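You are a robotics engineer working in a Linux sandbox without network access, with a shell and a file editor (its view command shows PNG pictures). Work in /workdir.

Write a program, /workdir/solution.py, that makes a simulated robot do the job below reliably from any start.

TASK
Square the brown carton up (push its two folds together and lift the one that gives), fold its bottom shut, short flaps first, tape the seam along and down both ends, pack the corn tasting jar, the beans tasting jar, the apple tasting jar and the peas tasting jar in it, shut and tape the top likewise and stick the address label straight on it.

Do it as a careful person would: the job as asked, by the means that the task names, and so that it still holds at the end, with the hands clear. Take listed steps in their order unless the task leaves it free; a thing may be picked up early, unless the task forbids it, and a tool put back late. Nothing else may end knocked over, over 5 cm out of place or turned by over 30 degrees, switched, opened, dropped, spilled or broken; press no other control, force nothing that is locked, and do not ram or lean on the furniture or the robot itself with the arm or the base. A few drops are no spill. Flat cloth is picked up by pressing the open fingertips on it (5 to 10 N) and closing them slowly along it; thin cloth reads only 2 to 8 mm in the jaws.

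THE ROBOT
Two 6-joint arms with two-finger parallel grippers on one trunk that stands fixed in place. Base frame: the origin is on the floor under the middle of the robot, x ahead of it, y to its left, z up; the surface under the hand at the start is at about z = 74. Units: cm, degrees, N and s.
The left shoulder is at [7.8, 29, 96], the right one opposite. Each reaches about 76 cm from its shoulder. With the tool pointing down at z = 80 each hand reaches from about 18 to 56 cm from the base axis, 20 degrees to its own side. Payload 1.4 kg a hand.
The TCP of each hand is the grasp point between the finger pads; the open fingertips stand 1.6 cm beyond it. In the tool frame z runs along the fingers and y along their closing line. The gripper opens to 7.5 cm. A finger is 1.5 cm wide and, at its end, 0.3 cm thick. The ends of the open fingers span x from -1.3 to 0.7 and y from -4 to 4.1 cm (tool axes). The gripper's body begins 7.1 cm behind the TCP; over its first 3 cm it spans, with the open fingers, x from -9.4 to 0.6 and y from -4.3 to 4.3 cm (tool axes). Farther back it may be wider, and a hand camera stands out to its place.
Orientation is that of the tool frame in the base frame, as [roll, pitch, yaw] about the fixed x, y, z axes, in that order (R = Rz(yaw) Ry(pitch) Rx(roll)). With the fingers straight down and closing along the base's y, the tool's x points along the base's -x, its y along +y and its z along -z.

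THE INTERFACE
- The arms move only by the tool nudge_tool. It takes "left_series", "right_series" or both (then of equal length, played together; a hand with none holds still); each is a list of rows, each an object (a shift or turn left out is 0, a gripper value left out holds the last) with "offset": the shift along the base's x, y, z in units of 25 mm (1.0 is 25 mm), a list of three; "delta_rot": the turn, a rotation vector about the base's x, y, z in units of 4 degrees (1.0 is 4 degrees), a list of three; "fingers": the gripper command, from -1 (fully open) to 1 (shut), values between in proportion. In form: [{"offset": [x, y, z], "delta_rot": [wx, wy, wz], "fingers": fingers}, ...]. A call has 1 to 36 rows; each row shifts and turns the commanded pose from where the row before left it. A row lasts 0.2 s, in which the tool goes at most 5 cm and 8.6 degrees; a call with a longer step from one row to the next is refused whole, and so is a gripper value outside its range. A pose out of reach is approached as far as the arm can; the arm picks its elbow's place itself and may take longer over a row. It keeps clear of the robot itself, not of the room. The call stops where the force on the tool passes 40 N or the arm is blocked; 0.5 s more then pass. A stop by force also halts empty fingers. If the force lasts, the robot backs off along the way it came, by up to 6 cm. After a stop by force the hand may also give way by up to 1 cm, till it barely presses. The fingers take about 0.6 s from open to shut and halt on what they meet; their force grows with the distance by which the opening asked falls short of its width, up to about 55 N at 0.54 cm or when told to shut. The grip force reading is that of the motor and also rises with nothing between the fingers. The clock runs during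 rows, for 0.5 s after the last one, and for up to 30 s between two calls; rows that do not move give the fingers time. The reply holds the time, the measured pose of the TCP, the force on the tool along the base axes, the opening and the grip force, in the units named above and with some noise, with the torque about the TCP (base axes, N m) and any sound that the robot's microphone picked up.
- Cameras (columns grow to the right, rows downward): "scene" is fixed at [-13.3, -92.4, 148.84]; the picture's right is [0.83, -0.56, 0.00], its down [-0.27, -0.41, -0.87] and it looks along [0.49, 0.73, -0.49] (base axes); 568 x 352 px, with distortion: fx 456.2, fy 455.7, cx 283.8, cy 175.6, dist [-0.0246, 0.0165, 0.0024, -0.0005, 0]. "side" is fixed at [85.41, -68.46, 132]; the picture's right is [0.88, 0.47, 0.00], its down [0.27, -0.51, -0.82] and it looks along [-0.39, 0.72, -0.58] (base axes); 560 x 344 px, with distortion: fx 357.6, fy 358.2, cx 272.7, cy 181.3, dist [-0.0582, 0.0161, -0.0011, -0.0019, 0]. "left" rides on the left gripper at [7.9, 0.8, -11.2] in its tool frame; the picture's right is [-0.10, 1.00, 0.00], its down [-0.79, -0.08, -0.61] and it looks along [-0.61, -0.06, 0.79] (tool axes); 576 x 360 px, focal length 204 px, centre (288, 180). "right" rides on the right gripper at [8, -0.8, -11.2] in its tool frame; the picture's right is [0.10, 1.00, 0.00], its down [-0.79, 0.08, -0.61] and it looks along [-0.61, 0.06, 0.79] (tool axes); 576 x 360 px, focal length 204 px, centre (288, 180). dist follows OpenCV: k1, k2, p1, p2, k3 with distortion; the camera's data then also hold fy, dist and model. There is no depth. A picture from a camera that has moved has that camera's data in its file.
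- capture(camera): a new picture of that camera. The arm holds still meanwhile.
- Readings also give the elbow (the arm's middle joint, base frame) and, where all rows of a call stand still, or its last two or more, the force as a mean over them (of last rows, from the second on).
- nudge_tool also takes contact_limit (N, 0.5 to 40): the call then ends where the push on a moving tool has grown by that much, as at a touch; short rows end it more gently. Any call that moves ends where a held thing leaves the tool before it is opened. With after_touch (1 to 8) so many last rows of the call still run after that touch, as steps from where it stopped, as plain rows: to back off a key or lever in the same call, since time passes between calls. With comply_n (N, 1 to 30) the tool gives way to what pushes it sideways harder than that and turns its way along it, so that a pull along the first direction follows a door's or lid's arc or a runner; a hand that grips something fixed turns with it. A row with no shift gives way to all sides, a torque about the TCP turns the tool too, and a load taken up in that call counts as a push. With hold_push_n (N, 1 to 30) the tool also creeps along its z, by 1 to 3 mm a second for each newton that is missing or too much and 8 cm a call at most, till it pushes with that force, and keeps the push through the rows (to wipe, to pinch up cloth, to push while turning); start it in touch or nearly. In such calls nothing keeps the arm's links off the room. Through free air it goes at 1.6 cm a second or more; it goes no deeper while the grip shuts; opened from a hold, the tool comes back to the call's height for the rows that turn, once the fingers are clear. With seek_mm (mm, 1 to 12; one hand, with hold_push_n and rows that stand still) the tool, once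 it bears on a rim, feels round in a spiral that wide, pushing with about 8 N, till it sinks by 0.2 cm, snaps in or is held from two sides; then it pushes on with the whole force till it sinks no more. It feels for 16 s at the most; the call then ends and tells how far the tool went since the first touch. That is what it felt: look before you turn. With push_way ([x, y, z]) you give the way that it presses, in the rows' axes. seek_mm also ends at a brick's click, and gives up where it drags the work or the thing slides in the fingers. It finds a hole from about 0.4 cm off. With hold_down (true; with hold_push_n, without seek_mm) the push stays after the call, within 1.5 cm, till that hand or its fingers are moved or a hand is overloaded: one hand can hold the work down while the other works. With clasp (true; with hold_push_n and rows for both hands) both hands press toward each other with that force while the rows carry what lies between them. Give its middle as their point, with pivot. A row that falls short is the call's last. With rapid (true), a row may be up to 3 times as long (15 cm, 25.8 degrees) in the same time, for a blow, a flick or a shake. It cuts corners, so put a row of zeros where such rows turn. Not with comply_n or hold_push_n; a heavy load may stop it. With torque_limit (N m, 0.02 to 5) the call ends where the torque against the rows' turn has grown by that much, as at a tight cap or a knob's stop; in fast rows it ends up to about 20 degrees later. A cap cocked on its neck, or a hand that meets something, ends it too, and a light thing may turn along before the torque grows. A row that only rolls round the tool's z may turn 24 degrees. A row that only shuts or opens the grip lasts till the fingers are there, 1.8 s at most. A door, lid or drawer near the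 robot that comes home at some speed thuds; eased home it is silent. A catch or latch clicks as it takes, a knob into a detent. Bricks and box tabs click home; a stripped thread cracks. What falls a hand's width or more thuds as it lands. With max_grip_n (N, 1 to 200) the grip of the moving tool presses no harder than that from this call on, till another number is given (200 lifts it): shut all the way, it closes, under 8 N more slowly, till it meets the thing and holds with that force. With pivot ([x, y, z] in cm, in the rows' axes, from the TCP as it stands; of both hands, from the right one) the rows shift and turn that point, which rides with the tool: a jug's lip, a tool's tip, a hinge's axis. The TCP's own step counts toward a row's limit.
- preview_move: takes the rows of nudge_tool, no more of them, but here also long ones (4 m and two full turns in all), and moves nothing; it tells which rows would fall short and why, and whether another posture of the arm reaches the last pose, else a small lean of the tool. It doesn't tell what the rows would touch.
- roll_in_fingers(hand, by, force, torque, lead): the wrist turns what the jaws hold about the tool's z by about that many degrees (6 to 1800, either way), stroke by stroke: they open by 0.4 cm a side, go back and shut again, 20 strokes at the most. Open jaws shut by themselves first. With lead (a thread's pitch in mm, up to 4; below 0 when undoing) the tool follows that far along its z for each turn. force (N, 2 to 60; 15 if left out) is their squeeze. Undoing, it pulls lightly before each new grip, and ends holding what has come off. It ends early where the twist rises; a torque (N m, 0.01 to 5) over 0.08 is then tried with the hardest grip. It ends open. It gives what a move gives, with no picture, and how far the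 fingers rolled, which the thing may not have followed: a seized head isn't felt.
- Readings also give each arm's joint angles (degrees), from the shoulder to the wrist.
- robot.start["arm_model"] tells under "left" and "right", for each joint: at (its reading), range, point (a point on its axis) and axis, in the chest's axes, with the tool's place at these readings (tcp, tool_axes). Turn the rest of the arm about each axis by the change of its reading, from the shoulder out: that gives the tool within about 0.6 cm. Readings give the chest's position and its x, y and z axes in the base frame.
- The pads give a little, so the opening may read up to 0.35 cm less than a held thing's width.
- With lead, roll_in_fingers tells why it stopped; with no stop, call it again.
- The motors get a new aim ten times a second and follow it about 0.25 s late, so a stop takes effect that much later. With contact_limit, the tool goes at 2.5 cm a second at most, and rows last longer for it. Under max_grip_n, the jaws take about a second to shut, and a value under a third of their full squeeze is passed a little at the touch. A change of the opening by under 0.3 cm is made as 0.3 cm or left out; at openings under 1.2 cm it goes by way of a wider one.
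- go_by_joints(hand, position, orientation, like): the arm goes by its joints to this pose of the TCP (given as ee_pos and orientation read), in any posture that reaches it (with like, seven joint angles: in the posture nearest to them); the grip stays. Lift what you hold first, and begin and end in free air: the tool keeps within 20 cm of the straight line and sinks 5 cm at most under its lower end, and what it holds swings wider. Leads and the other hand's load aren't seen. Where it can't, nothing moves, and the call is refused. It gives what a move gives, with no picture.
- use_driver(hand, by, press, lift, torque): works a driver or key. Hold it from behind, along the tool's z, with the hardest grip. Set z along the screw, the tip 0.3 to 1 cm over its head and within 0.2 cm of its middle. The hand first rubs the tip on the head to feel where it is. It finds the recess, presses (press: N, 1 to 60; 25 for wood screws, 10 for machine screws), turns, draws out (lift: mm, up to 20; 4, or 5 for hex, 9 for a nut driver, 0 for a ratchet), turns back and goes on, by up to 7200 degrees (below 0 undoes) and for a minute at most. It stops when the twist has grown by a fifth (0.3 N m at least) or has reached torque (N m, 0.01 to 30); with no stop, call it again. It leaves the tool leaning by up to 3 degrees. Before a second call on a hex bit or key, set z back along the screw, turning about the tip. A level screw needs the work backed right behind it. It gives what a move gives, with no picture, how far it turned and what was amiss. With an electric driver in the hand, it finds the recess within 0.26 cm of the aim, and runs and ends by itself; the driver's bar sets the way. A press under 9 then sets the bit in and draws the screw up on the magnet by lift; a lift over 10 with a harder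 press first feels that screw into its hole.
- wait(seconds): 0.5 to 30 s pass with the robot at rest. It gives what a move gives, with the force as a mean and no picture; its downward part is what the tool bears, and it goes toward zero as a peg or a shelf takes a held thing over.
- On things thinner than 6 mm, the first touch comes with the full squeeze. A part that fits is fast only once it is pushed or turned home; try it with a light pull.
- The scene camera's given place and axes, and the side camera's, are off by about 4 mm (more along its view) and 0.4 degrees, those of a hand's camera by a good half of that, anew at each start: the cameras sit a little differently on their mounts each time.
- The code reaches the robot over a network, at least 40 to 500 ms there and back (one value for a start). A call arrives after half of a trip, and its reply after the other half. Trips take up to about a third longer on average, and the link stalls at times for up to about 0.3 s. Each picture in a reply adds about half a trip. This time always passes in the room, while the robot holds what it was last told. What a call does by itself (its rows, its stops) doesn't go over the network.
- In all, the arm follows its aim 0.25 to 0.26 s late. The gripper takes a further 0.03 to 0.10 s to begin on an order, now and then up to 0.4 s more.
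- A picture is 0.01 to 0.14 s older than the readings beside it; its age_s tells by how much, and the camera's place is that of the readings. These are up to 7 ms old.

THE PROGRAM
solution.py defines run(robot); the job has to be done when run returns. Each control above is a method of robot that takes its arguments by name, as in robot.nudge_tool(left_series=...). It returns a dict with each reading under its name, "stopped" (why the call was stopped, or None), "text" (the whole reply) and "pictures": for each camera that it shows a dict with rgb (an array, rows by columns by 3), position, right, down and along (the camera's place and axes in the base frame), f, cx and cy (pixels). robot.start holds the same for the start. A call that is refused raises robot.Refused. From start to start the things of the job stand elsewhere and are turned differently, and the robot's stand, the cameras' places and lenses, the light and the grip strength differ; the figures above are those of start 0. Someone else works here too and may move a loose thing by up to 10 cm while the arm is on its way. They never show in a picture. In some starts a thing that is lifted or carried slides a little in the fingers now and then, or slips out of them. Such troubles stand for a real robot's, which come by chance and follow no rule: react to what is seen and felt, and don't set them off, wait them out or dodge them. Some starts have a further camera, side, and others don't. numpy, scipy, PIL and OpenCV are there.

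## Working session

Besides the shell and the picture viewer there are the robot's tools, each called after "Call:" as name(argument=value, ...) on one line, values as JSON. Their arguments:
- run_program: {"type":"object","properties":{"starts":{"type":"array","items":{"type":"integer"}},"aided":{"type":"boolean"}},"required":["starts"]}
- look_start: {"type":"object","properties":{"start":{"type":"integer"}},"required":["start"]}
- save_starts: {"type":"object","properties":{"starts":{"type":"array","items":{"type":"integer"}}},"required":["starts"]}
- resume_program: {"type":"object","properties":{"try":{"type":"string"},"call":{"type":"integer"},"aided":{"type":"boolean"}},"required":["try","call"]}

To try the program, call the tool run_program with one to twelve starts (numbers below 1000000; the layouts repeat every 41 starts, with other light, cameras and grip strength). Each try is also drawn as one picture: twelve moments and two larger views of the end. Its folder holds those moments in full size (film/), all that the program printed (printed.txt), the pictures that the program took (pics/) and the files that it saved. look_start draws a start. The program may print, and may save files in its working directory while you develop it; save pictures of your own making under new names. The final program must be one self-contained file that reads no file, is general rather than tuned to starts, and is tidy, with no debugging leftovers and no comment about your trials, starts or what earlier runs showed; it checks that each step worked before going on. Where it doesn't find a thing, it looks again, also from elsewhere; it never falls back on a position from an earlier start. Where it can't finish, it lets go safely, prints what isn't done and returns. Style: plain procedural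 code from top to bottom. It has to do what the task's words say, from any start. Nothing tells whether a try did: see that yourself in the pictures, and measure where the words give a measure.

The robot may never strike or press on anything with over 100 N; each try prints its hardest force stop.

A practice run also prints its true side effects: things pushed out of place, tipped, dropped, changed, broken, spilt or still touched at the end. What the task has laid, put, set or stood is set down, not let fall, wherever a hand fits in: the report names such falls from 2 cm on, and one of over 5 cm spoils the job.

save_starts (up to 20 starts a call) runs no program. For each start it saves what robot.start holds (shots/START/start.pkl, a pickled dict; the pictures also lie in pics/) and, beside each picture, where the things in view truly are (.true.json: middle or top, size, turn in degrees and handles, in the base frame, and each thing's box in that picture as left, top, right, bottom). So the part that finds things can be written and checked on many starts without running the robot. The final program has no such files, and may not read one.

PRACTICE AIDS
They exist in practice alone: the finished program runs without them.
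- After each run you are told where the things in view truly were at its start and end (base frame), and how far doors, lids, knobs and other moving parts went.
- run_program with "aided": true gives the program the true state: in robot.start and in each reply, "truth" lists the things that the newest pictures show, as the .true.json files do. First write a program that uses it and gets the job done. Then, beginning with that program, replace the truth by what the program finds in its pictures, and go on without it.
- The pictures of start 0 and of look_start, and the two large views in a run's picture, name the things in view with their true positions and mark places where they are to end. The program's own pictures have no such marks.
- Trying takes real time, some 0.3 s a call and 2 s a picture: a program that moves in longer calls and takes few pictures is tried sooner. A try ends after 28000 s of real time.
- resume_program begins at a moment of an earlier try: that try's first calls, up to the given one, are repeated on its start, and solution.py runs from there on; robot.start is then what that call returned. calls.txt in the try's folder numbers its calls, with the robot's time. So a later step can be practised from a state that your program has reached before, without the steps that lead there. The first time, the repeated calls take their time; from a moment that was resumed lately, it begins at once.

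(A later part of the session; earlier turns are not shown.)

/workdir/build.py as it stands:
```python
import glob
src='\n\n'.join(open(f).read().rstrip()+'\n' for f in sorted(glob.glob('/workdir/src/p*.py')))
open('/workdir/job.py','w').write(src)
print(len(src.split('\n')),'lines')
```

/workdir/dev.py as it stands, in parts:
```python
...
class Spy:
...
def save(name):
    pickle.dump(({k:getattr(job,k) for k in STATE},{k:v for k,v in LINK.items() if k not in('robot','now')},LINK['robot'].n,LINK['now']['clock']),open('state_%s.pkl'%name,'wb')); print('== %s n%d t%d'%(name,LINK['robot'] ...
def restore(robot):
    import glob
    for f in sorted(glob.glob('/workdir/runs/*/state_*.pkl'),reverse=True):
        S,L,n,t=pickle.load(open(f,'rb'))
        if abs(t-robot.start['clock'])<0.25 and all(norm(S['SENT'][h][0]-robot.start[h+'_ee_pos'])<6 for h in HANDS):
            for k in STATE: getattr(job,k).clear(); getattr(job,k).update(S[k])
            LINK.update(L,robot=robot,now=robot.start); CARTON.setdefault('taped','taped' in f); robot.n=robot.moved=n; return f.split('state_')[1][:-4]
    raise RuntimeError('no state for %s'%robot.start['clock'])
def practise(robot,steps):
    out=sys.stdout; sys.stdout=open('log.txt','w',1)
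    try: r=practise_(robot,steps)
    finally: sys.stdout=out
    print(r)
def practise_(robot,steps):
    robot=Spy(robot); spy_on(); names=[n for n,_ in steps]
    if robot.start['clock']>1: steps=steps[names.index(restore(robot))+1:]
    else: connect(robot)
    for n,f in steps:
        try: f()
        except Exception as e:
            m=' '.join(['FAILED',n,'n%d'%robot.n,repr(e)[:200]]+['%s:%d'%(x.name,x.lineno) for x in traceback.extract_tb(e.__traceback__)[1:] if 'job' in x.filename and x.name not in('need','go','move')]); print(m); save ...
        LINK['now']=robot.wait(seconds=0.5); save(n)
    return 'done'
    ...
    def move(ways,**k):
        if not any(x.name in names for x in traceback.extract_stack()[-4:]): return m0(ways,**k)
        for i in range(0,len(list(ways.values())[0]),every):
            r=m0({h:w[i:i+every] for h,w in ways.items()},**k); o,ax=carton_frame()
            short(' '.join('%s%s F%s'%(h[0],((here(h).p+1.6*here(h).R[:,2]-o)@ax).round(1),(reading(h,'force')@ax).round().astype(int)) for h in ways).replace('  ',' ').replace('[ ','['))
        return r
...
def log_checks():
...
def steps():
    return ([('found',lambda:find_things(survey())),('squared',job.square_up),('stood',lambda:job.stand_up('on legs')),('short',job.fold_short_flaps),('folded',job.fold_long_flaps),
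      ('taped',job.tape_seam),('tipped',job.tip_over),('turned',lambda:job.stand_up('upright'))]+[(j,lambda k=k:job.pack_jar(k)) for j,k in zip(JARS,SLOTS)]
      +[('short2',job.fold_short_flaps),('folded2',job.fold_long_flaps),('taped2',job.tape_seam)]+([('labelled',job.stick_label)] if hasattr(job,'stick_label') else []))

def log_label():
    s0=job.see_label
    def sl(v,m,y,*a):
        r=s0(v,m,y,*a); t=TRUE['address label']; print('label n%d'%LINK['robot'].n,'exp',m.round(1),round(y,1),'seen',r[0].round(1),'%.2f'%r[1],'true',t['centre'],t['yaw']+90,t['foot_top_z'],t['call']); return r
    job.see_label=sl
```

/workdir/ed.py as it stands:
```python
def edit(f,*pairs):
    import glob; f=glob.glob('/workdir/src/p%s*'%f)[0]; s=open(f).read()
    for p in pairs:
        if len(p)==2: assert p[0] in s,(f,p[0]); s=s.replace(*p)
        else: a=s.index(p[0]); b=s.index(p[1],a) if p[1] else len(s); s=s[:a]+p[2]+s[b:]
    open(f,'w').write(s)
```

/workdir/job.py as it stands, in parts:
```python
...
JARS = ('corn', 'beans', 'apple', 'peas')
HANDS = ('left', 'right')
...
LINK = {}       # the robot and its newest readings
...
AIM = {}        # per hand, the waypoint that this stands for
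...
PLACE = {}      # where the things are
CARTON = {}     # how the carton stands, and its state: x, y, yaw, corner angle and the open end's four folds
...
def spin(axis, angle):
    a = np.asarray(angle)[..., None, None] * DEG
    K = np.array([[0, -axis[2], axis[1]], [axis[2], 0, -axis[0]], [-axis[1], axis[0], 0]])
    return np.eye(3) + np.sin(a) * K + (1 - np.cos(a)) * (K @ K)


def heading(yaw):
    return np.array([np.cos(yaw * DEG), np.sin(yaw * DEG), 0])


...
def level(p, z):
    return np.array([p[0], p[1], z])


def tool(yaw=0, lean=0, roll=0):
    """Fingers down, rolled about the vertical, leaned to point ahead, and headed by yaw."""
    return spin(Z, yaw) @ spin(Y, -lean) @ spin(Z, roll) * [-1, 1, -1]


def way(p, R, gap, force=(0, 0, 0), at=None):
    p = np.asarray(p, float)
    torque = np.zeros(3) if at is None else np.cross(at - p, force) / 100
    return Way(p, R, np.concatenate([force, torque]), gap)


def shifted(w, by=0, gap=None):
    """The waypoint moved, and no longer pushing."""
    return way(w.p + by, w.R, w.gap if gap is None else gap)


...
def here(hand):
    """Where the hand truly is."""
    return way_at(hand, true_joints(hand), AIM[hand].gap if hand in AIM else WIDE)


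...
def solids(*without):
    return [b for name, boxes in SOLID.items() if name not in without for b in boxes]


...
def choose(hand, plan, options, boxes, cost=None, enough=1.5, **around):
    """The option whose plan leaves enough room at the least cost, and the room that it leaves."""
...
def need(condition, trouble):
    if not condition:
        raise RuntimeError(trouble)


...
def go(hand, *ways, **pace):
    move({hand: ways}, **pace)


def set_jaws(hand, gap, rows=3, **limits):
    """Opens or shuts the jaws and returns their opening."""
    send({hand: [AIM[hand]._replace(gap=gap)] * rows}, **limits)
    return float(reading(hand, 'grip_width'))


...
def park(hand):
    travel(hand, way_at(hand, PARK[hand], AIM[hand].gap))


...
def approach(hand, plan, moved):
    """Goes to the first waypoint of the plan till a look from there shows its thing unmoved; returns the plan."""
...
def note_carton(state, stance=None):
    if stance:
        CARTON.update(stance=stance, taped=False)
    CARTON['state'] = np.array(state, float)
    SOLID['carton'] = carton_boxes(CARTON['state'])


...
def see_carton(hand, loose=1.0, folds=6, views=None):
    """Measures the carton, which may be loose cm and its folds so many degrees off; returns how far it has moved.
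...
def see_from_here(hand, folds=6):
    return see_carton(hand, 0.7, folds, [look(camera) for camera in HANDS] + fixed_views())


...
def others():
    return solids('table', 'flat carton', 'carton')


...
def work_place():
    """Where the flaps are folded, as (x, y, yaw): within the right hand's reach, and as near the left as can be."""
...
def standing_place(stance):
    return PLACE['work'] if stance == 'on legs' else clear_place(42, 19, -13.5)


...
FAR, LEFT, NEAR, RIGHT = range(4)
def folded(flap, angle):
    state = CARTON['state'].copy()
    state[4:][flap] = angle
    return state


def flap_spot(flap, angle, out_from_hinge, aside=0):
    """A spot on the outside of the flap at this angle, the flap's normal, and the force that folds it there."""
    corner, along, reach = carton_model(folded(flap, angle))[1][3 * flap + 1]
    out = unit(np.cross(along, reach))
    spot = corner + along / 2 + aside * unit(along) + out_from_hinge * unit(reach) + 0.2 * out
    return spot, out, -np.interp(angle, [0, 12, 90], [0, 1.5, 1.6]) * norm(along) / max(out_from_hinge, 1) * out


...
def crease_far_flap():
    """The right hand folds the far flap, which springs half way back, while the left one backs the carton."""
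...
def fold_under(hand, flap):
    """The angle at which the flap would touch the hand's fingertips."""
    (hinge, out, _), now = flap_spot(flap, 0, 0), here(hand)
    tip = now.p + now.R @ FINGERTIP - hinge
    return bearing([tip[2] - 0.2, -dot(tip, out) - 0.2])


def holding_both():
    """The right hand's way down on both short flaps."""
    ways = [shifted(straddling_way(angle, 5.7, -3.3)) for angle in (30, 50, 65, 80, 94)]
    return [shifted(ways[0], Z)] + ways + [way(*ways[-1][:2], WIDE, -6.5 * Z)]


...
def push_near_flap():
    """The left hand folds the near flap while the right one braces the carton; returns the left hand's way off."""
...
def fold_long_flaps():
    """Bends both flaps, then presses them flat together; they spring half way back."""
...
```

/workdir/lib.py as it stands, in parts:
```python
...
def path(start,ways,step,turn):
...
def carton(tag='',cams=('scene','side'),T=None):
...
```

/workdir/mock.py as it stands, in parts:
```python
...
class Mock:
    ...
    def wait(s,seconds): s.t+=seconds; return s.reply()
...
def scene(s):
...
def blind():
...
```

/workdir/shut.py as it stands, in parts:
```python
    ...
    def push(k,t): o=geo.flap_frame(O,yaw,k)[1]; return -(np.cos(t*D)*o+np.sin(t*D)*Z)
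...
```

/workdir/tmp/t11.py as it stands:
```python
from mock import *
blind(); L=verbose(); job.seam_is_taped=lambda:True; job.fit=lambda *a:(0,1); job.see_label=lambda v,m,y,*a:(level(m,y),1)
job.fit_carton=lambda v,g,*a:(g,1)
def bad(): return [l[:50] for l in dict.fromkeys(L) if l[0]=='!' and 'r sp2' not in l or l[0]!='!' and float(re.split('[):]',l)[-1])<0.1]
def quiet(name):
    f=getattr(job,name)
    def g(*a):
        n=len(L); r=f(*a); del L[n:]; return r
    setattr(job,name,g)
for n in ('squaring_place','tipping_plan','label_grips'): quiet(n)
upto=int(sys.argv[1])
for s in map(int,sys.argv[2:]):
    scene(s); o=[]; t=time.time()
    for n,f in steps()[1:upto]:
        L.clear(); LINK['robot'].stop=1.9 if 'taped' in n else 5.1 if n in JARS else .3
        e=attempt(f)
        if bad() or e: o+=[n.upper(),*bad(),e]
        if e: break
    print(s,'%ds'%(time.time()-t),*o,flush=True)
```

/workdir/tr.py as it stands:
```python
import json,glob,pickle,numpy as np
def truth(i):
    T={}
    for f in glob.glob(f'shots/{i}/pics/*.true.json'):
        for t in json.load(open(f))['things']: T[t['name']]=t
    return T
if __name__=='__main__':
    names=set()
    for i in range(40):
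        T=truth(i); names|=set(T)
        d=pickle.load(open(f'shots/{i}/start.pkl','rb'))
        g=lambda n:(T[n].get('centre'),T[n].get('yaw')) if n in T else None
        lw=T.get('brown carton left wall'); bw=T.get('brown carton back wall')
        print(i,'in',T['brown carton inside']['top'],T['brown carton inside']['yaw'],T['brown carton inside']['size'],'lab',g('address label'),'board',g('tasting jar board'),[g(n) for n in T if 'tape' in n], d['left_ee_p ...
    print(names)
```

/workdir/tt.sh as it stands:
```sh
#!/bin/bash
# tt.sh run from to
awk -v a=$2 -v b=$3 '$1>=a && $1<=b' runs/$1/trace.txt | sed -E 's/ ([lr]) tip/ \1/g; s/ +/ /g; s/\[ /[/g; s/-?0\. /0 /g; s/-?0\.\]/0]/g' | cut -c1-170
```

View /workdir/tmp/a.png

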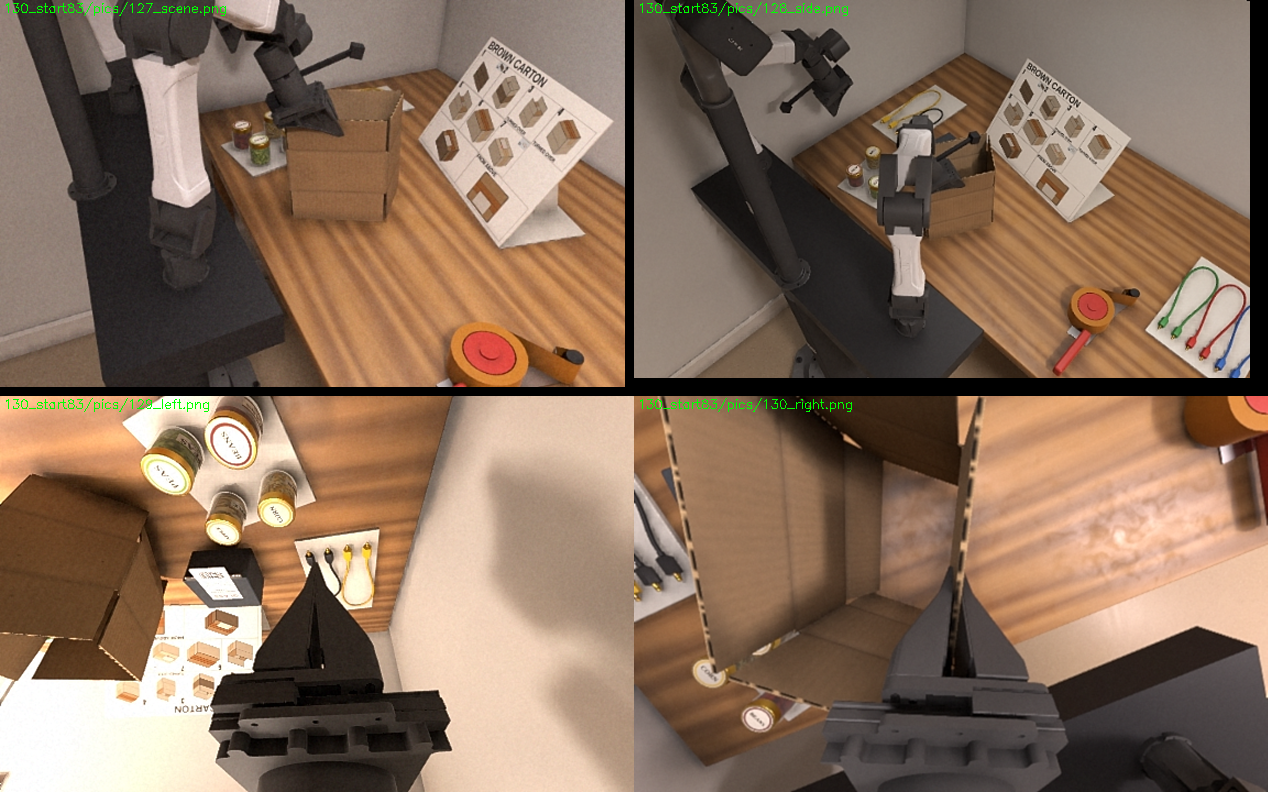

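```bash
cd /workdir && cat ed.py mock.py && cat src/p9_pack.py
```

```text
def edit(f,*pairs):
    import glob; f=glob.glob('/workdir/src/p%s*'%f)[0]; s=open(f).read()
    for p in pairs:
        if len(p)==2: assert p[0] in s,(f,p[0]); s=s.replace(*p)
        else: a=s.index(p[0]); b=s.index(p[1],a) if p[1] else len(s); s=s[:a]+p[2]+s[b:]
    open(f,'w').write(s)
from dev import *
class Mock:
    def __init__(s,start=0):
        d=pickle.load(open('/workdir/shots/%d/start.pkl'%start,'rb')); s.start=d; s.t=0; s.n=0; s.stop=0.3; s.w={h:7.5 for h in HANDS}
        s.P={h:(np.array(d[h+'_ee_pos']),Rotation.from_euler('xyz',d[h+'_orientation'],degrees=True)) for h in HANDS}
    def reply(s):
        r={'stopped':None,'text':'','clock':s.t}
        for h in HANDS: r.update({h+'_ee_pos':s.P[h][0],h+'_orientation':s.P[h][1].as_euler('xyz',degrees=True),h+'_grip_width':s.w[h],h+'_force':[0,0,0],h+'_wrist_torque':[0,0,0],h+'_grip_force':0})
        return r
    def nudge_tool(s,**kw):
        s.n+=1
        for h in HANDS:
            for row in kw.get(h+'_series',[]):
                assert norm(np.array(row['offset']))<=2 and norm(np.array(row['delta_rot']))<=2.15 and len(kw[h+'_series'])<=36
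                s.P[h]=(s.P[h][0]+2.5*np.array(row['offset']),Rotation.from_rotvec(4*np.array(row['delta_rot']),degrees=True)*s.P[h][1]); s.w[h]=max((1-row['fingers'])*3.75,s.stop)
        for h in HANDS:
            if h+'_series' in kw and AIM[h].push.any():
                q=joints_for(h,*SENT[h])[0]-SERVO_GIVE*joint_torques(h,commanded(h,AIM[h])[1],AIM[h].push); p,R=frames(h,q)[:2]; s.P[h]=(p,Rotation.from_matrix(R))
            elif h+'_series' in kw: s.P[h]=(SENT[h][0],Rotation.from_matrix(SENT[h][1]))
        s.t+=0.7+0.2*max(len(kw.get(h+'_series',[])) for h in HANDS); return s.reply()
    def wait(s,seconds): s.t+=seconds; return s.reply()
    def capture(s,camera): return {'pictures':s.start['pictures']}
from tr import truth
def scene(s):
    "the things of a layout, from the saved truth"
    for d in (AIM,HELD,PLACE,SOLID,CARTON): d.clear()
    connect(Mock(s)); P=true_places({k.replace('brown carton ',''):t for k,t in truth(s).items()}); R=pickle.load(open('/workdir/tmp/rooms.pkl','rb'))[s]
    P.setdefault('gun',R['gun'])
    for j in JARS: P.setdefault(j,P['board'])
    for n,p in P.items(): note(n,p)
    c=PLACE['corner']=R['corner']; A=spin(Z,c[2]); SOLID['table']=[box([60,0,64],[60,120,10])]; SOLID['wall']=[box(level(c,100)+9*A[:,1],[100,10,60],A)]
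    B=A@spin(Y,31); SOLID['placard']=[box(np.maximum(level(c,74)+A@[45,-67,0],[63,-99,0])+B@[3,0,15],[3,23,16],B)]
    for h in HANDS: 
        w=way_at(h,PARK[h],7.5); LINK['robot'].P[h]=(w.p,Rotation.from_matrix(w.R)); LINK['now']=LINK['robot'].reply(); take_as_aim(h)
def blind():
    job.look=lambda c:None; job.look_again=lambda *a:0; job.locate=lambda v,k,p,*a,**kw:(p,1)
    def see(hand,loose=1,folds=6,views=None):
        if not views: glance(hand,carton_frame()[0])
        return 0
    job.norm_=job.norm
    job.see_carton=see; c0=job.choose
    def ch(*a,**k):
        r=c0(*a,**k); CH[sys._getframe(1).f_code.co_name+':%d'%sys._getframe(1).f_lineno+a[0][0]]=r; return r
    job.choose=ch
CH={}
def load(run,name,s=0):
    S,L,n,t=pickle.load(open('/workdir/runs/%s/state_%s.pkl'%(run,name),'rb')); scene(s); blind()
    for k in STATE: getattr(job,k).clear(); getattr(job,k).update(S[k])
    LINK.update(L); CARTON.setdefault('taped',False)
    for h in HANDS: LINK['robot'].P[h]=(SENT[h][0],Rotation.from_matrix(SENT[h][1]))
    LINK['now']=LINK['robot'].reply()
def why(hand,ways,other=None,boxes=None):
    w=stack(ways); _,q,sp=commanded(hand,w); A=arm_balls(hand,q,w.gap); out=['spare',sp.round().astype(int),'own %.1f'%A[2].min(),'box %.1f'%(distance(A[0],boxes or others())-A[1]).min(),'q',q[sp.argmin()].round().astype(int)]
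    if other:
        o=stack(other); B=arm_balls(OTHER[hand],commanded(OTHER[hand],o)[1],o.gap); b=between(A,B); k=b.argmin(); f=lambda r:r+1.5*(r>3.5)
        D=norm(A[0][k][:,None]-B[0][min(k,len(other)-1)])-f(A[1])[:,None]-f(B[1]); out+=['apart %.1f'%b.min(),k,*np.unravel_index(D.argmin(),D.shape)]
    print(hand,*out)
def verbose():
    c0=job.choose; L=[]
    def ch(*a,**k):
        r=c0(*a,**k); L.append('%s%s%.1f'%(a[0][0],str(r[0]).replace(' ',''),r[1])); return r
    r0=job.clasping_rooms
    def cr(*a):
        r=r0(*a); L.append('cl%d:%.1f'%(r.argmax(),r.max())); return r
    s0=job.send
    def send(tracks,*a,**k):
        f=[x.name+':%d'%x.lineno for x in traceback.extract_stack() if x.name not in('send','go','move','both','roll')][-1]
        for h,t in tracks.items():
            w=stack(t); _,q,sp=commanded(h,w); A=arm_balls(h,q,w.gap); o=stack(tracks.get(OTHER[h],[AIM[OTHER[h]]])); b=between(A,arm_balls(OTHER[h],commanded(OTHER[h],o)[1],o.gap)).min()
            if (sp.min()<2 or A[2].min()<0.3 or b<0.5) and not f.startswith('travel'): L.append('!%s %s sp%.0f own%.1f ap%.1f'%(f,h[0],sp.min(),A[2].min(),b))
        return s0(tracks,*a,**k)
    ro=job.roll; job.roll=lambda *a,**k:ro(*a,**k)-[0.5*(a[-1][1]>0.1),0]
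    job.choose,job.clasping_rooms,job.send=ch,cr,send; job.see_gun=lambda *a:1; job.heard=lambda s:2 if s=='rip' else HEAR(); return L
HEAR=lambda c=[0]:(c.__setitem__(0,c[0]+1),c[0]%4==0)[1]
def attempt(f):
    try: f(); return ''
    except RuntimeError as x: return str(x)+str([f.name+':%d'%f.lineno for f in traceback.extract_tb(x.__traceback__)[2:-1]])
def blame(hand,ways,skip=('table','flat carton','carton')):
    w=stack(ways); _,q,sp=commanded(hand,w); c,r,own=arm_balls(hand,q,w.gap); D={n:distance(c,B)-r for n,B in SOLID.items() if n not in skip}; n=min(D,key=lambda n:D[n].min())
    return '%s sp%d@%d own%.1f %s %.1f@%s'%(hand[0],sp.min(),sp.argmin(),own.min(),n,D[n].min(),tuple(int(x) for x in np.unravel_index(D[n].argmin(),D[n].shape)))
# ---------------------------------------------------------------- packing

SLOTS = ((3.8, 3.2), (-3.8, 3.2), (3.8, -3.2), (-3.8, -3.2))
JAR_GRIP = 79.8
JAR_TURNS = np.arange(-90, 91, 15)


def jar_ways(hand, place, turn, lean):
    """The hand above and at a jar that stands at this place."""
    ahead = bearing(place - SHOULDER[hand])
    R = tool(ahead + turn, lean)
    at = way(footing(place) + JAR_GRIP * Z + 0.3 * level(R[:, 0], 0), R, WIDE)
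    return [way(at.p + 7.5 * Z, spin(heading(ahead + 90), -7) @ R, WIDE), shifted(at, 2.5 * Z), at]


def jar_rooms(hand, jar, places, lean):
    """For each place and each turn of the hand, the room that it has at the jar."""
    plans = [jar_ways(hand, place, turn, lean) for place in places for turn in JAR_TURNS]
    rooms = room(hand, plans, solids('table', jar), other=[way_at(OTHER[hand], PARK[OTHER[hand]], WIDE)])
    return np.minimum(rooms, 2).reshape(len(places), -1) - np.abs(JAR_TURNS) / 300 - lean / 80


def jar_grip(hand, jar, place, lean):
    return jar_ways(hand, place, JAR_TURNS[jar_rooms(hand, jar, [place], lean).argmax()], lean)


def take_jar(hand, jar, lean):
    for _ in range(3):
        *above, at = approach(hand, lambda: jar_grip(hand, jar, PLACE[jar], lean), lambda _: look_again(jar, hand))
        go(hand, above[1], at, step=1.2)
        if 4.3 < set_jaws(hand, 0, 5, max_grip_n=200) < 5.7:
            foot = footing(PLACE[jar])
            hold(hand, at, 1.5, foot + 77.9 * Z, [foot + 77.2 * Z], 2.7)
            del SOLID[jar]
            go(hand, *[shifted(w, gap=0) for w in above[::-1]], step=1.5)
            return
        set_jaws(hand, WIDE)
        go(hand, *above[::-1])
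    need(False, 'the %s jar is not gripped' % jar)


def over_foot(hand, foot, R):
    """The waypoint, turned so, at which the held jar stands on this footing."""
    return way(foot + 77.9 * Z - R @ HELD[hand]['middle'], R, 0)


def set_jar_down(hand, down, gap):
    go(hand, shifted(down, 1.5 * Z), step=1.2)
    go(hand, down, way(down.p, down.R, 0, -3.5 * Z), step=0.3)
    del HELD[hand]
    AIM[hand] = down
    set_jaws(hand, gap)


def relay_plan(jar):
    """The room that there is, where the left hand passes the jar on (None: it need not), and how it leans."""
    direct = jar_rooms('right', jar, [PLACE[jar]], 0).max()
    if direct > 0.7:
        return direct, None, 0
    spots = np.array(list(product(range(21, 48, 2), range(-18, 18, 2), [TABLE + 2])))
    off_board = distance(spots, [box(level(PLACE['board'], TABLE), (9, 8.5, 20), spin(Z, PLACE['board'][2]))])
    spots = spots[(on_table(spots) > 4) & (np.abs(off_board) > 3.2) & (distance(spots, solids('table', 'board', jar)) > 4)]
    spots = spots[(norm(spots - SHOULDER['right']) < 53) & (norm(spots - SHOULDER['left']) < 58)]
    spots = [PLACE[jar], *spots[::1 + len(spots) // 40]]
    right, plans = jar_rooms('right', jar, spots, 0).max(1), [(direct, None, 0)]
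    for lean in (0, 12, 24, 36):
        left = jar_rooms('left', jar, spots, lean).max(1)
        plans += [(min(left[0], left[k], right[k]), spots[k], lean) for k in range(1, len(spots))]
    return max(plans, key=lambda plan: plan[0])


def relay_jar(jar, spot, lean):
    park('right')
    take_jar('left', jar, lean)
    *above, at = jar_grip('left', jar, spot, lean)
    travel('left', shifted(above[0], gap=0), step=3)
    set_jar_down('left', over_foot('left', footing(spot), at.R), WIDE)
    note(jar, spot)
    go('left', *above[::-1], step=1.5)
    park('left')


def slot_ways(slot):
    """The right hand's way in over the flaps and down with the jar, its camera over the nearer long flap."""
    def plan(ahead, lean):
        entry = level(origin + ahead * axes[:, 0], 97.3)
        return [way(entry, spin(across, -lean) @ R, 0), way(entry - 6 * Z, spin(across, -lean / 3) @ R, 0),
                shifted(down, 7.3 * Z), down]

    origin, axes = carton_frame()
    R, across = tool(CARTON['state'][2] - 90 * np.sign(slot[1])), heading(bearing(origin - SHOULDER['right']) + 90)
    down = over_foot('right', level(origin + axes @ level(slot, 0), -0.1), R)
    return plan(*choose('right', plan, product((-3.5, -2), (0, 6, 12, 18)), others(), lambda ahead, lean: lean / 30)[0])


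def next_jar():
    """The next jar, or first one that stands in its way; with where and how the left hand passes it on."""
    plans = []
    for jar in JARS:
        if jar in PLACE and not (plans and plans[-1][0] > 0.6):
            plans.append(relay_plan(jar) + (jar,))
    return max(plans, key=lambda plan: plan[0])[1:]


def pack_jar(slot):
    for _ in range(4):
        (spot, lean, jar), above = next_jar(), []
        try:
            if spot is not None:
                relay_jar(jar, spot, lean)
            take_jar('right', jar, 0)
            *above, down = approach('right', lambda: slot_ways(slot), see_from_here)
            go('right', *above, step=1.2, turn=4)
            set_jar_down('right', down, 6.1)
            del PLACE[jar]
        except Slip:
            note(jar, dropped())
        way_out = [shifted(w, gap=AIM['right'].gap) for w in above[::-1] if w.p[2] > AIM['right'].p[2]]
        go('right', AIM['right'], *way_out, step=1.5, turn=4)
        if jar not in PLACE:
            break
        park('left')
        glance('right', level(PLACE[jar], TABLE + 4))
        look_again(jar, 'right')
    else:
        need(False, 'the %s jar keeps slipping' % jar)
    views = [look('right')] + fixed_views()
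    see_carton('right', 0.7, 6, views)
    origin, axes = carton_frame()
    _, score = fit(views[:1], lambda x: placed(KINDS['jar'].shape, level(origin + axes @ level(x, 0), 0), axes), slot, [0.6, 0.6])
    need(score > 0.2, 'the %s jar is not seen standing in the carton' % jar)
```

```bash
cd /workdir && cat > tmp/e1.py <<'E'
from ed import edit
edit(5,
("axes @ spin(X, -bend) @ spin(Y, tilt) * [facing, -facing, -1], gap)","axes @ spin(X, -bend) @ spin(Y, facing * tilt) * [facing, -facing, -1], gap)"),
("options = product((-24, -12, 0, 12, 24), (1, -1), (0, 180)","options = product((-10, 0, 12, 24), (1, -1), (0, 180)"),
("def draw_carton(goal, slack=1):",None,'''def pinch_flap(hand, plan):
    """The hand takes a long flap by the plan's first two waypoints; returns the others."""
    for _ in range(3):
        before, at, *rest = approach(hand, plan, see_from_here)
        go(hand, at, step=1.2)
        if set_jaws(hand, 0, 6, max_grip_n=40) > 0.12:
            return rest
        go(hand, at, before, step=1.2)
    need(False, 'a long flap is not gripped')


def release_flap(hand, clear):
    set_jaws(hand, clear.gap, max_grip_n=200)
    go(hand, clear, step=1.3)


def drawing_ways(goal, folds):
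    """The right hand's way to the right flap, on with it through these folds to the goal (x, y, yaw), and off."""
    def plan(lean):
        ways = []
        for place, fold in zip([*np.linspace(now, goal, 5), goal, goal], [CARTON['state'][4 + RIGHT], *folds]):
            (spot, out, _), turn = flap_spot(RIGHT, fold, 3), spin(Z, place[2] - now[2])
            R = turn @ spin(heading(now[2]), -fold) @ tool(now[2], lean)
            ways.append(way(level(place, 0) + turn @ (spot - 0.2 * out - level(now, 0)), R, 0, -0.1 * Z))
        before, after = (shifted(w, -7 * (w.R @ spin(Y, lean))[:, 2], 4) for w in (ways[0], ways[-1]))
        return [before, shifted(ways[0], gap=4)] + ways + [after]

    now = CARTON['state'][:3]
    return plan(*choose('right', plan, product(range(0, 46, 5)), others(), lambda lean: lean / 30)[0])


def draw_carton(goal, slack=1):
    """Draws the open carton to the goal, unless it is there. A full one would bend the flap in, so that is bent out."""
    empty = any(jar in PLACE for jar in JARS)
    for _ in range(4):
        if (np.abs(CARTON['state'][:3] - goal) < slack * np.array([2, 2, 5])).all():
            return
        folds = [CARTON['state'][4 + RIGHT]] * 4 if empty else [-5, -5, -5, -5, -11, -3]
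        *drawn, clear = pinch_flap('right', lambda: drawing_ways(goal, folds))
        go('right', *drawn, step=0.7, turn=3)
        note_carton(np.r_[goal, folded(RIGHT, folds[-1])[3:]])
        release_flap('right', clear)
        see_carton('right', 1.2)
    need(False, 'the carton does not go where it is drawn')
'''),
("""    set_jaws('right', 4, max_grip_n=200)
    go('right', clear, step=1.5)


def find_fallen""","""    release_flap('right', clear)


def find_fallen"""))
edit(6,
("def fold_short_flaps():","def fold_long_flaps():",'''def spread_long_flaps():
    """Both hands bend the long flaps out a little, since one that leans in bars the short ones."""
    ways = {'right': pinch_flap('right', lambda: drawing_ways(CARTON['state'][:3], [-15, -5])),
            'left': pinch_flap('left', lambda: pinching_ways(LEFT, [-15, -5]))}
    move({hand: w[:-1] for hand, w in ways.items()}, step=0.6, turn=3)
    note_carton(folded([LEFT, RIGHT], -4))
    for hand in HANDS:
        release_flap(hand, ways[hand][-1])
    see_from_here('right')


def fold_short_flaps():
    """In the end the right hand holds both flaps down."""
    for slack in (1, 1.6, 1.3, 1.3, 1.3, 1.3):
        draw_carton(PLACE['work'], slack)
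        if CARTON['state'][4 + FAR] < 35:
            crease_far_flap()
            if CARTON['state'][4 + FAR] < 25:
                spread_long_flaps()
            continue
        off = push_near_flap()
        down = 62 < fold_under('left', NEAR) < 125
        if down:
            go('right', *holding_both(), step=0.6, turn=3)
        go('left', *off, step=0.8)
        if down and here('right').p[2] - AIM['right'].p[2] < 0.9:
            note_carton(folded([FAR, NEAR], 92))
            return
        go('right', holding_both()[0], step=1)
        note_carton(folded(NEAR, 30))
        see_carton('right', 1.5, [15, 3, 15, 3])
        if CARTON['state'][4 + NEAR] < 25:
            spread_long_flaps()
    need(False, 'the short flaps do not go down')


def pinching_ways(flap, folds):
    """The left hand's way to the near corner of a long flap, on with it through these folds, and off.

    It bears down meanwhile, or the stiff crease would tip the carton.
    """
    def plan(lean, aside):
        ways = []
        for angle in [CARTON['state'][4 + flap], *folds]:
            spot, out, _ = flap_spot(flap, angle, 5, side * aside)
            R = spin(heading(yaw), side * angle) @ tool(yaw, lean)
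            ways.append(way(spot - 0.2 * out, R, 0, -np.interp(angle, [0, 24], [1, 3]) * Z))
        before, after = (shifted(w, -6 * w.R[:, 2], 3) for w in (ways[0], ways[-1]))
        return [before, shifted(ways[0], gap=3)] + ways + [after]

    yaw, side = CARTON['state'][2], 1 if flap == LEFT else -1
    return plan(*choose('left', plan, product(range(45, 96, 5), (6, 7.8)), solids('carton'), other=[AIM['right']])[0])


def crease_long_flap(flap, folds):
    """The left hand bends the flap; once that traps the short flaps, the right hand lets go of them."""
    *bent, clear = pinch_flap('left', lambda: pinching_ways(flap, folds))
    go('left', *bent[:3], step=0.6, turn=4)
    note_carton(folded(flap, 47))
    if AIM['right'].push.any():
        go('right', shifted(AIM['right'], -9 * AIM['right'].R[:, 2]), step=1.5)
    go('left', bent[3], step=0.6, turn=4)
    park('right')
    go('left', bent[4], step=0.6, turn=4)
    release_flap('left', clear)
    note_carton(folded([FAR, NEAR, flap], [85, 85, max(folds) / 2]))


'''),
('''    """Bends both flaps, then presses them flat together; they spring half way back."""
    crease_long_flap(LEFT)
    crease_long_flap(RIGHT)
''','''    """Bends each flap as far as the other lets it, then presses them flat together; they spring half way back."""
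    crease_long_flap(LEFT, [24, 48, 65, 42])
    crease_long_flap(RIGHT, [24, 40, 47, 32])
'''))
E
./py tmp/e1.py && python3 build.py && cat > tmp/t20.py <<'E'
from mock import *
blind(); scene(1); PLACE['work']=work_place(); note_carton(np.r_[standing_place('upright'),90,0,0,0,3],'upright')
for w in drawing_ways(PLACE['work'],[-5,-5,-5,-5,-11,-3]): print(w.p.round(1),w.R[:,2].round(2),w.gap)
E
./py tmp/t20.py; (./py tmp/t11.py 3 $(seq 0 19) & ./py tmp/t11.py 3 $(seq 20 39); wait) | awk 'NF>2'
```

```text
2319 lines
[ 46.3 -22.7  93.3] [ 0.09 -0.04 -0.99] 4
[ 46.4 -23.1  86.3] [ 0.09 -0.04 -0.99] 4
[ 46.4 -23.1  86.3] [ 0.09 -0.04 -0.99] 0
[ 44.2 -21.8  86.3] [ 0.09  0.08 -0.99] 0
[ 42.1 -19.9  86.3] [ 0.1   0.07 -0.99] 0
[ 40.  -17.9  86.3] [ 0.11  0.05 -0.99] 0
[ 37.9 -15.7  86.3] [ 0.12  0.03 -0.99] 0
[ 37.8 -16.   86.2] [ 0.17  0.12 -0.98] 0
[ 38.  -15.6  86.3] [ 0.1   0.   -0.99] 0
[ 37.8 -16.   93.3] [ 0.1   0.   -0.99] 4
```

```bash
cd /workdir && cat > solution.py <<'E'
import sys; sys.path.insert(0,'/workdir')
from dev import *
def run(robot):
    log_checks(); log_label()
    S=steps()
    practise(robot,[('peas',0),('failed',lambda:0)]+S[12:13])
E
```

```text
(no output)
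```

Call:
resume_program(try="129_start83", call=597, aided=true)

```text
start 83: the program crashed; ended at 969 s after 0 calls; force stops 1, the hardest at 40 N; side effects: none; picture: runs/131_start83/film.png
truly, at the start (base frame, cm): brown carton middle [35.4, -27.9, 74.2], turned -58.0 degrees; corn tasting jar middle [39.8, 20.5, 77.9], turned -171.0 degrees; brown carton inside top [32.1, -30.0, 81.1], turned -58.0 degrees; beans tasting jar middle [30.9, 19.0, 77.9], turned -171.0 degrees; apple tasting jar middle [41.2, 12.0, 77.9], turned -171.0 degrees; peas tasting jar middle [32.3, 10.5, 77.9], turned -171.0 degrees; address label middle [52.2, 4.5, 81.5], turned -99.0 degrees; tasting jar board middle [36.0, 15.5, 74.4], turned -171.0 degrees; brown carton left wall middle [34.0, -25.6, 74.8], turned to 2.0 degrees (shut 90.0, open 0.0); brown carton left top flap middle [40.4, -21.5, 74.8], turned to 0.0 degrees (shut 90.0, open 0.0); brown carton front top flap middle [42.2, -23.6, 74.2], turned to 0.0 degrees (shut 90.0, open 0.0); brown carton left bottom flap middle [27.5, -29.7, 74.8], turned to 0.0 degrees (shut 90.0, open 0.0); brown carton front bottom flap middle [28.7, -32.2, 74.2], turned to 0.0 degrees (shut 90.0, open 0.0); label feeder middle [55.5, 4.0, 77.7], turned -99.0 degrees; brown carton back wall middle [42.7, -39.3, 75.0], turned to 178.0 degrees (shut 90.0, open 0.0); brown carton back top flap middle [49.4, -35.0, 75.0], turned to 0.0 degrees (shut 90.0, open 0.0)
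truly, at the end (base frame, cm): brown carton middle [35.3, -16.1, 78.7], turned 145.0 degrees; corn tasting jar middle [42.4, -8.5, 77.7], turned -152.0 degrees; beans tasting jar middle [37.8, -4.9, 77.8], turned 7.0 degrees; apple tasting jar middle [37.7, -13.0, 77.4], turned 160.0 degrees; peas tasting jar middle [33.4, -9.7, 77.8], turned -86.0 degrees; address label middle [52.2, 4.5, 81.5], turned -99.0 degrees; brown carton right top flap middle [31.4, -4.8, 86.4], turned to -1.2 degrees (shut 90.0, open 0.0); brown carton left top flap middle [47.1, -16.0, 86.4], turned to 1.4 degrees (shut 90.0, open 0.0); brown carton right wall middle [31.4, -4.8, 78.7], turned to 89.8 degrees (shut 90.0, open 0.0); brown carton back top flap middle [43.3, -4.9, 86.7], turned to 1.4 degrees (shut 90.0, open 0.0); brown carton front top flap middle [35.4, -15.9, 86.7], turned to 4.0 degrees (shut 90.0, open 0.0); brown carton left wall middle [47.2, -16.1, 78.7], turned to 89.8 degrees (shut 90.0, open 0.0); brown carton right bottom flap middle [34.2, -6.8, 74.5], turned to 89.6 degrees (shut 90.0, open 0.0); brown carton back wall middle [43.3, -4.8, 78.7], turned to 90.2 degrees (shut 90.0, open 0.0); brown carton left bottom flap middle [44.4, -14.1, 74.5], turned to 89.7 degrees (shut 90.0, open 0.0); brown carton back bottom flap middle [41.3, -7.6, 74.2], turned to 90.0 degrees (shut 90.0, open 0.0)
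truly, parts that move: brown carton left wall turns from 90 (shut) to 0 (open) degrees: 2 at the start, 2 to 90.1 on the way, 89.8 at the end; brown carton left top flap turns from 90 (shut) to 0 (open) degrees: 0 at the start, -0.9 to 2.9 on the way, 1.4 at the end; brown carton front top flap turns from 90 (shut) to 0 (open) degrees: 0 at the start, -0.2 to 6.6 on the way, 4 at the end; brown carton left bottom flap turns from 90 (shut) to 0 (open) degrees: 0 at the start, 0 to 107 on the way, 89.7 at the end; brown carton front bottom flap turns from 90 (shut) to 0 (open) degrees: 0 at the start, -8.1 to 90.4 on the way, 90 at the end; brown carton back wall turns from 90 (shut) to 0 (open) degrees: 178 at the start, 89.9 to 178 on the way, 90.2 at the end; brown carton back top flap turns from 90 (shut) to 0 (open) degrees: 0 at the start, -1.6 to 1.9 on the way, 1.4 at the end; brown carton back bottom flap turns from 90 (shut) to 0 (open) degrees: -6.3 at the start, -6.8 to 90.4 on the way, 90 at the end
Traceback (most recent call last):
  File "solution.py", line 6, in run
    practise(robot,[('peas',0),('failed',lambda:0)]+S[12:13])
    ~~~~~~~~^^^^^^^^^^^^^^^^^^^^^^^^^^^^^^^^^^^^^^^^^^^^^^^^^
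  File "/workdir/dev.py", line 86, in practise
    try: r=practise_(robot,steps)
           ~~~~~~~~~^^^^^^^^^^^^^
  File "/workdir/dev.py", line 91, in practise_
    if robot.start['clock']>1: steps=steps[names.index(restore(robot))+1:]
                                                       ~~~~~~~^^^^^^^
  File "/workdir/dev.py", line 83, in restore
    raise RuntimeError('no state for %s'%robot.start['clock'])
RuntimeError: no state for 968.9
```

```bash
cd /workdir && cat runs/131_start83/log.txt; ./tt.sh 131_start83 597 680 | grep -v travel
```

```text
awk: fatal: cannot open file `runs/131_start83/trace.txt' for reading: No such file or directory
```

```bash
cd /workdir && python3 - <<'E'
s=open('dev.py').read()
s=s.replace("if abs(t-robot.start['clock'])<0.25 and","if -0.25<robot.start['clock']-t<(40 if 'failed' in f else 0.25) and")
s=s.replace("print(m); save('failed');","print(m); LINK['now']=robot.wait(seconds=0.5); save('failed');")
open('dev.py','w').write(s)
E
```

```text
(no output)
```

Call:
resume_program(try="129_start83", call=597, aided=true)

```text
start 83: the program ran to its end; ended at 1041 s after 43 calls; force stops 0; side effects: gift left top is still touched; gift right top is still touched; picture: runs/132_start83/film.png
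truly, at the start (base frame, cm): brown carton middle [35.4, -27.9, 74.2], turned -58.0 degrees; corn tasting jar middle [39.8, 20.5, 77.9], turned -171.0 degrees; brown carton inside top [32.1, -30.0, 81.1], turned -58.0 degrees; beans tasting jar middle [30.9, 19.0, 77.9], turned -171.0 degrees; apple tasting jar middle [41.2, 12.0, 77.9], turned -171.0 degrees; peas tasting jar middle [32.3, 10.5, 77.9], turned -171.0 degrees; address label middle [52.2, 4.5, 81.5], turned -99.0 degrees; tasting jar board middle [36.0, 15.5, 74.4], turned -171.0 degrees; brown carton left wall middle [34.0, -25.6, 74.8], turned to 2.0 degrees (shut 90.0, open 0.0); brown carton left top flap middle [40.4, -21.5, 74.8], turned to 0.0 degrees (shut 90.0, open 0.0); brown carton front top flap middle [42.2, -23.6, 74.2], turned to 0.0 degrees (shut 90.0, open 0.0); brown carton left bottom flap middle [27.5, -29.7, 74.8], turned to 0.0 degrees (shut 90.0, open 0.0); brown carton front bottom flap middle [28.7, -32.2, 74.2], turned to 0.0 degrees (shut 90.0, open 0.0); label feeder middle [55.5, 4.0, 77.7], turned -99.0 degrees; brown carton back wall middle [42.7, -39.3, 75.0], turned to 178.0 degrees (shut 90.0, open 0.0); brown carton back top flap middle [49.4, -35.0, 75.0], turned to 0.0 degrees (shut 90.0, open 0.0)
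truly, at the end (base frame, cm): brown carton middle [37.6, -16.4, 78.7], turned 151.0 degrees; address label middle [52.2, 4.5, 81.5], turned -99.0 degrees; brown carton front top flap middle [37.6, -16.4, 86.7], turned to -1.0 degrees (shut 90.0, open 0.0); brown carton right top flap middle [35.5, -7.2, 82.6], turned to 95.6 degrees (shut 90.0, open 0.0); brown carton right wall middle [32.5, -5.6, 78.7], turned to 89.8 degrees (shut 90.0, open 0.0); brown carton left top flap middle [46.4, -13.3, 82.7], turned to 94.3 degrees (shut 90.0, open 0.0); brown carton front bottom flap middle [39.3, -13.3, 74.2], turned to 90.0 degrees (shut 90.0, open 0.0); brown carton back top flap middle [44.3, -4.3, 86.7], turned to 1.4 degrees (shut 90.0, open 0.0); brown carton left wall middle [49.4, -15.0, 78.7], turned to 89.8 degrees (shut 90.0, open 0.0); brown carton back wall middle [44.3, -4.2, 78.7], turned to 90.2 degrees (shut 90.0, open 0.0); tasting jar board middle [36.0, 15.5, 74.4], turned -171.0 degrees; label feeder middle [55.5, 4.0, 77.7], turned -99.0 degrees; black hose plug middle [55.5, 21.5, 75.6], turned -39.0 degrees; carton leaflet middle [77.5, -19.2, 87.3], turned -103.0 degrees; black hose plug middle [55.6, 25.3, 75.6], turned 34.0 degrees; yellow hose plug middle [55.7, 29.1, 75.6], turned -15.0 degrees
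truly, parts that move: brown carton left wall turns from 90 (shut) to 0 (open) degrees: 2 at the start, 2 to 89.8 on the way, 89.8 at the end; brown carton left top flap turns from 90 (shut) to 0 (open) degrees: 0 at the start, 0 to 101.9 on the way, 94.3 at the end; brown carton front top flap turns from 90 (shut) to 0 (open) degrees: 0 at the start, -1 to 4.5 on the way, -1 at the end; brown carton left bottom flap turns from 90 (shut) to 0 (open) degrees: 0 at the start, 0 to 89.7 on the way, 89.7 at the end; brown carton front bottom flap turns from 90 (shut) to 0 (open) degrees: 0 at the start, 0 to 90 on the way, 90 at the end; brown carton back wall turns from 90 (shut) to 0 (open) degrees: 178 at the start, 90.2 to 178 on the way, 90.2 at the end; brown carton back top flap turns from 90 (shut) to 0 (open) degrees: 0 at the start, 0 to 1.4 on the way, 1.4 at the end; brown carton right top flap turns from 90 (shut) to 0 (open) degrees: -1.2 at the start, -1.2 to 95.8 on the way, 95.6 at the end
done
```

```bash
cd /workdir && cat runs/132_start83/log.txt; ./tt.sh 132_start83 597 680 | grep -v travel
```

```text
see 0.45 n602 t972 est 38.4 -9.7 y-35 s90 0 -1 0 5 | true d0.9 -0.7 0.0 r0 0 0 s89 1 1 -1 4
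see 0.44 n612 t990 est 40.6 -10.1 y-28 s89 2 1 -2 0 | true d0.7 -0.4 0.0 r0 0 0 s89 1 1 -1 -1
  NOTE 614 left: row 2 (row 2: the arm would meet the robot's body; short by 0.8 cm and 0.0 degrees)
see 0.46 n619 t995 est 40.7 -10.3 y-29 s89 6 0 -5 1 | true d0.6 -0.2 0.0 r0 0 0 s89 1 1 -1 -1
see 0.45 n628 t1008 est 40.2 -9.8 y-29 s90 48 -1 -7 0 | true d0.8 -0.5 0.0 r0 0 0 s89 48 1 -1 -1
see 0.44 n637 t1028 est 40.2 -9.8 y-28 s90 60 3 91 0 | true d0.8 -0.5 0.0 r0 0 0 s89 60 1 93 -1
== short2 n640 t1040
604 pinch_flap r[34.3 -15. 85.2] d[-0.3 0.3 0.5] F[0 0 1] T[0 0 0] w4.0
605 set_jaws r[34.1 -15.1 85.1] d[-0.4 0.2 0.4] F[-1 0 -1] T[-0.1 -0.1 0 ] w0.3
606 draw_carton r[36.5 -15.8 85. ] d[-1.5 -0.2 0.4] F[-4 -1 1] T[-0.2 -0.2 0 ] w0.3
607 set_jaws r[37.7 -15.4 84.9] d[-0.4 0.2 0.2] F[-1 0 0] T[0 0 0] w4.0
608 release_flap r[37.6 -15.5 91.8] d[-0.3 0.4 0.2] F[1 0 0] T[0 0 0] w4.0
614 crease_far_flap l[30.4 -4.6 84.9] d[0 0 0] F[0 0 1] T[0 0 0] w4.5
621 crease_far_flap r[46.4 -13.2 89. ] d[-0.3 0.2 0.4] F[-2 -1 0] T[0 0 0] w7.5
622 push_backed r[40.8 -10.1 82.7] d[-0.1 0.1 0.2] F[-1 -1 3] T[-0.1 -0.1 0 ] w7.5 l[30.5 -4.6 84.6] d[0.1 -0.1 -0.3] F[0 0 1] T[0 0 0] w4.5
623 crease_far_flap r[46.4 -13.1 88.8] d[-0.3 0.4 0.4] F[-2 -1 0] T[0 0 0] w7.5
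624 crease_far_flap l[30.6 -4.6 85.1] d[0.2 -0.1 -0.2] F[0 0 0] T[0 0 0] w4.5
630 push_near_flap r[47.1 -13.4 82.4] d[0.1 0 0.1] F[2 -1 5] T[0.1 0.1 0 ] w4.3
632 push_backed l[34.6 -6.7 83.7] d[0.3 -0.1 0.1] F[1 0 6] T[0 0 0] w1.5 r[47. -13.4 82.4] d[0 0 0.1] F[0 -1 3] T[0 0 0] w4.3
633 push_near_flap r[48.7 -14.4 91.1] d[-0.1 0.1 0.2] F[-1 -1 -1] T[0 0 0] w5.6
638 fold_short_flaps r[38.7 -12.4 82.8] d[0 0.2 0.1] F[0 1 2] T[0 0 0.1] w7.5
639 fold_short_flaps l[31.1 -4.8 85.3] d[0 -0.1 -0.2] F[1 0 0] T[0 0 0] w1.5
```

```bash
cd /workdir && ./py - <<'E'
from ed import edit
edit(5,("[-5, -5, -5, -5, -11, -3]","[-8, -8, -8, -8, -16, -4]"))
edit(6,("[-15, -5]","[-19, -5]"))
E
python3 build.py; cat > solution.py <<'E'
import sys; sys.path.insert(0,'/workdir')
from dev import *
def run(robot):
    practise(robot,[('stood',0),('spread',job.spread_long_flaps),('short',job.fold_short_flaps)])
E
```

```text
2319 lines
```

Call:
resume_program(try="129_start83", call=125, aided=true)

```text
start 83: the program ran to its end; ended at 340 s after 74 calls; force stops 1, the hardest at 40 N; side effects: gift back bottom is still touched; picture: runs/133_start83/film.png
truly, at the start (base frame, cm): brown carton middle [35.4, -27.9, 74.2], turned -58.0 degrees; corn tasting jar middle [39.8, 20.5, 77.9], turned -171.0 degrees; brown carton inside top [32.1, -30.0, 81.1], turned -58.0 degrees; beans tasting jar middle [30.9, 19.0, 77.9], turned -171.0 degrees; apple tasting jar middle [41.2, 12.0, 77.9], turned -171.0 degrees; peas tasting jar middle [32.3, 10.5, 77.9], turned -171.0 degrees; address label middle [52.2, 4.5, 81.5], turned -99.0 degrees; tasting jar board middle [36.0, 15.5, 74.4], turned -171.0 degrees; brown carton left wall middle [34.0, -25.6,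 74.8], turned to 2.0 degrees (shut 90.0, open 0.0); brown carton left top flap middle [40.4, -21.5, 74.8], turned to 0.0 degrees (shut 90.0, open 0.0); brown carton front top flap middle [42.2, -23.6, 74.2], turned to 0.0 degrees (shut 90.0, open 0.0); brown carton left bottom flap middle [27.5, -29.7, 74.8], turned to 0.0 degrees (shut 90.0, open 0.0); brown carton front bottom flap middle [28.7, -32.2, 74.2], turned to 0.0 degrees (shut 90.0, open 0.0); label feeder middle [55.5, 4.0, 77.7], turned -99.0 degrees; brown carton back wall middle [42.7, -39.3, 75.0], turned to 178.0 degrees (shut 90.0, open 0.0); brown carton back top flap middle [49.4, -35.0, 75.0], turned to 0.0 degrees (shut 90.0, open 0.0)
truly, at the end (base frame, cm): brown carton middle [48.5, -7.5, 85.4], turned 148.0 degrees; corn tasting jar middle [39.8, 20.5, 77.9], turned -171.0 degrees; brown carton inside top [44.8, -13.4, 89.4], turned 148.0 degrees; beans tasting jar middle [30.9, 19.0, 77.9], turned -171.0 degrees; apple tasting jar middle [41.2, 12.0, 77.9], turned -171.0 degrees; peas tasting jar middle [32.3, 10.5, 77.9], turned -171.0 degrees; address label middle [52.2, 4.5, 81.5], turned -99.0 degrees; brown carton back bottom flap middle [37.4, -16.2, 93.4], turned to -4.2 degrees (shut 90.0, open 0.0); brown carton back wall middle [37.6, -16.1, 85.4], turned to 110.5 degrees (shut 90.0, open 0.0); brown carton right bottom flap middle [35.1, -6.8, 93.0], turned to 5.8 degrees (shut 90.0, open 0.0); brown carton right wall middle [34.8, -6.6, 85.4], turned to 69.5 degrees (shut 90.0, open 0.0); brown carton left bottom flap middle [51.2, -17.0, 93.1], turned to -0.1 degrees (shut 90.0, open 0.0); brown carton front bottom flap middle [48.4, -7.5, 93.4], turned to 1.0 degrees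 (shut 90.0, open 0.0); brown carton back top flap middle [37.6, -16.1, 77.4], turned to 0.3 degrees (shut 90.0, open 0.0); brown carton left wall middle [51.2, -17.0, 85.4], turned to 69.5 degrees (shut 90.0, open 0.0); brown carton right top flap middle [34.9, -6.6, 77.8], turned to -0.0 degrees (shut 90.0, open 0.0)
truly, parts that move: brown carton left wall turns from 90 (shut) to 0 (open) degrees: 2 at the start, 2 to 88.8 on the way, 69.5 at the end; brown carton left top flap turns from 90 (shut) to 0 (open) degrees: 0 at the start, -0.9 to 0 on the way, -0.9 at the end; brown carton front top flap turns from 90 (shut) to 0 (open) degrees: 0 at the start, 0 to 4 on the way, 4 at the end; brown carton left bottom flap turns from 90 (shut) to 0 (open) degrees: 0 at the start, -0.1 to 0 on the way, -0.1 at the end; brown carton front bottom flap turns from 90 (shut) to 0 (open) degrees: 0 at the start, 0 to 3.4 on the way, 1 at the end; brown carton back wall turns from 90 (shut) to 0 (open) degrees: 178 at the start, 91.2 to 178 on the way, 110.5 at the end; brown carton back top flap turns from 90 (shut) to 0 (open) degrees: 0 at the start, -1.6 to 8.9 on the way, 0.3 at the end; brown carton back bottom flap turns from 90 (shut) to 0 (open) degrees: -6.3 at the start, -6.8 to 2.9 on the way, -4.2 at the end
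FAILED spread n194 RuntimeError('a long flap is not gripped') spread_long_flaps:1570 pinch_flap:1411
```

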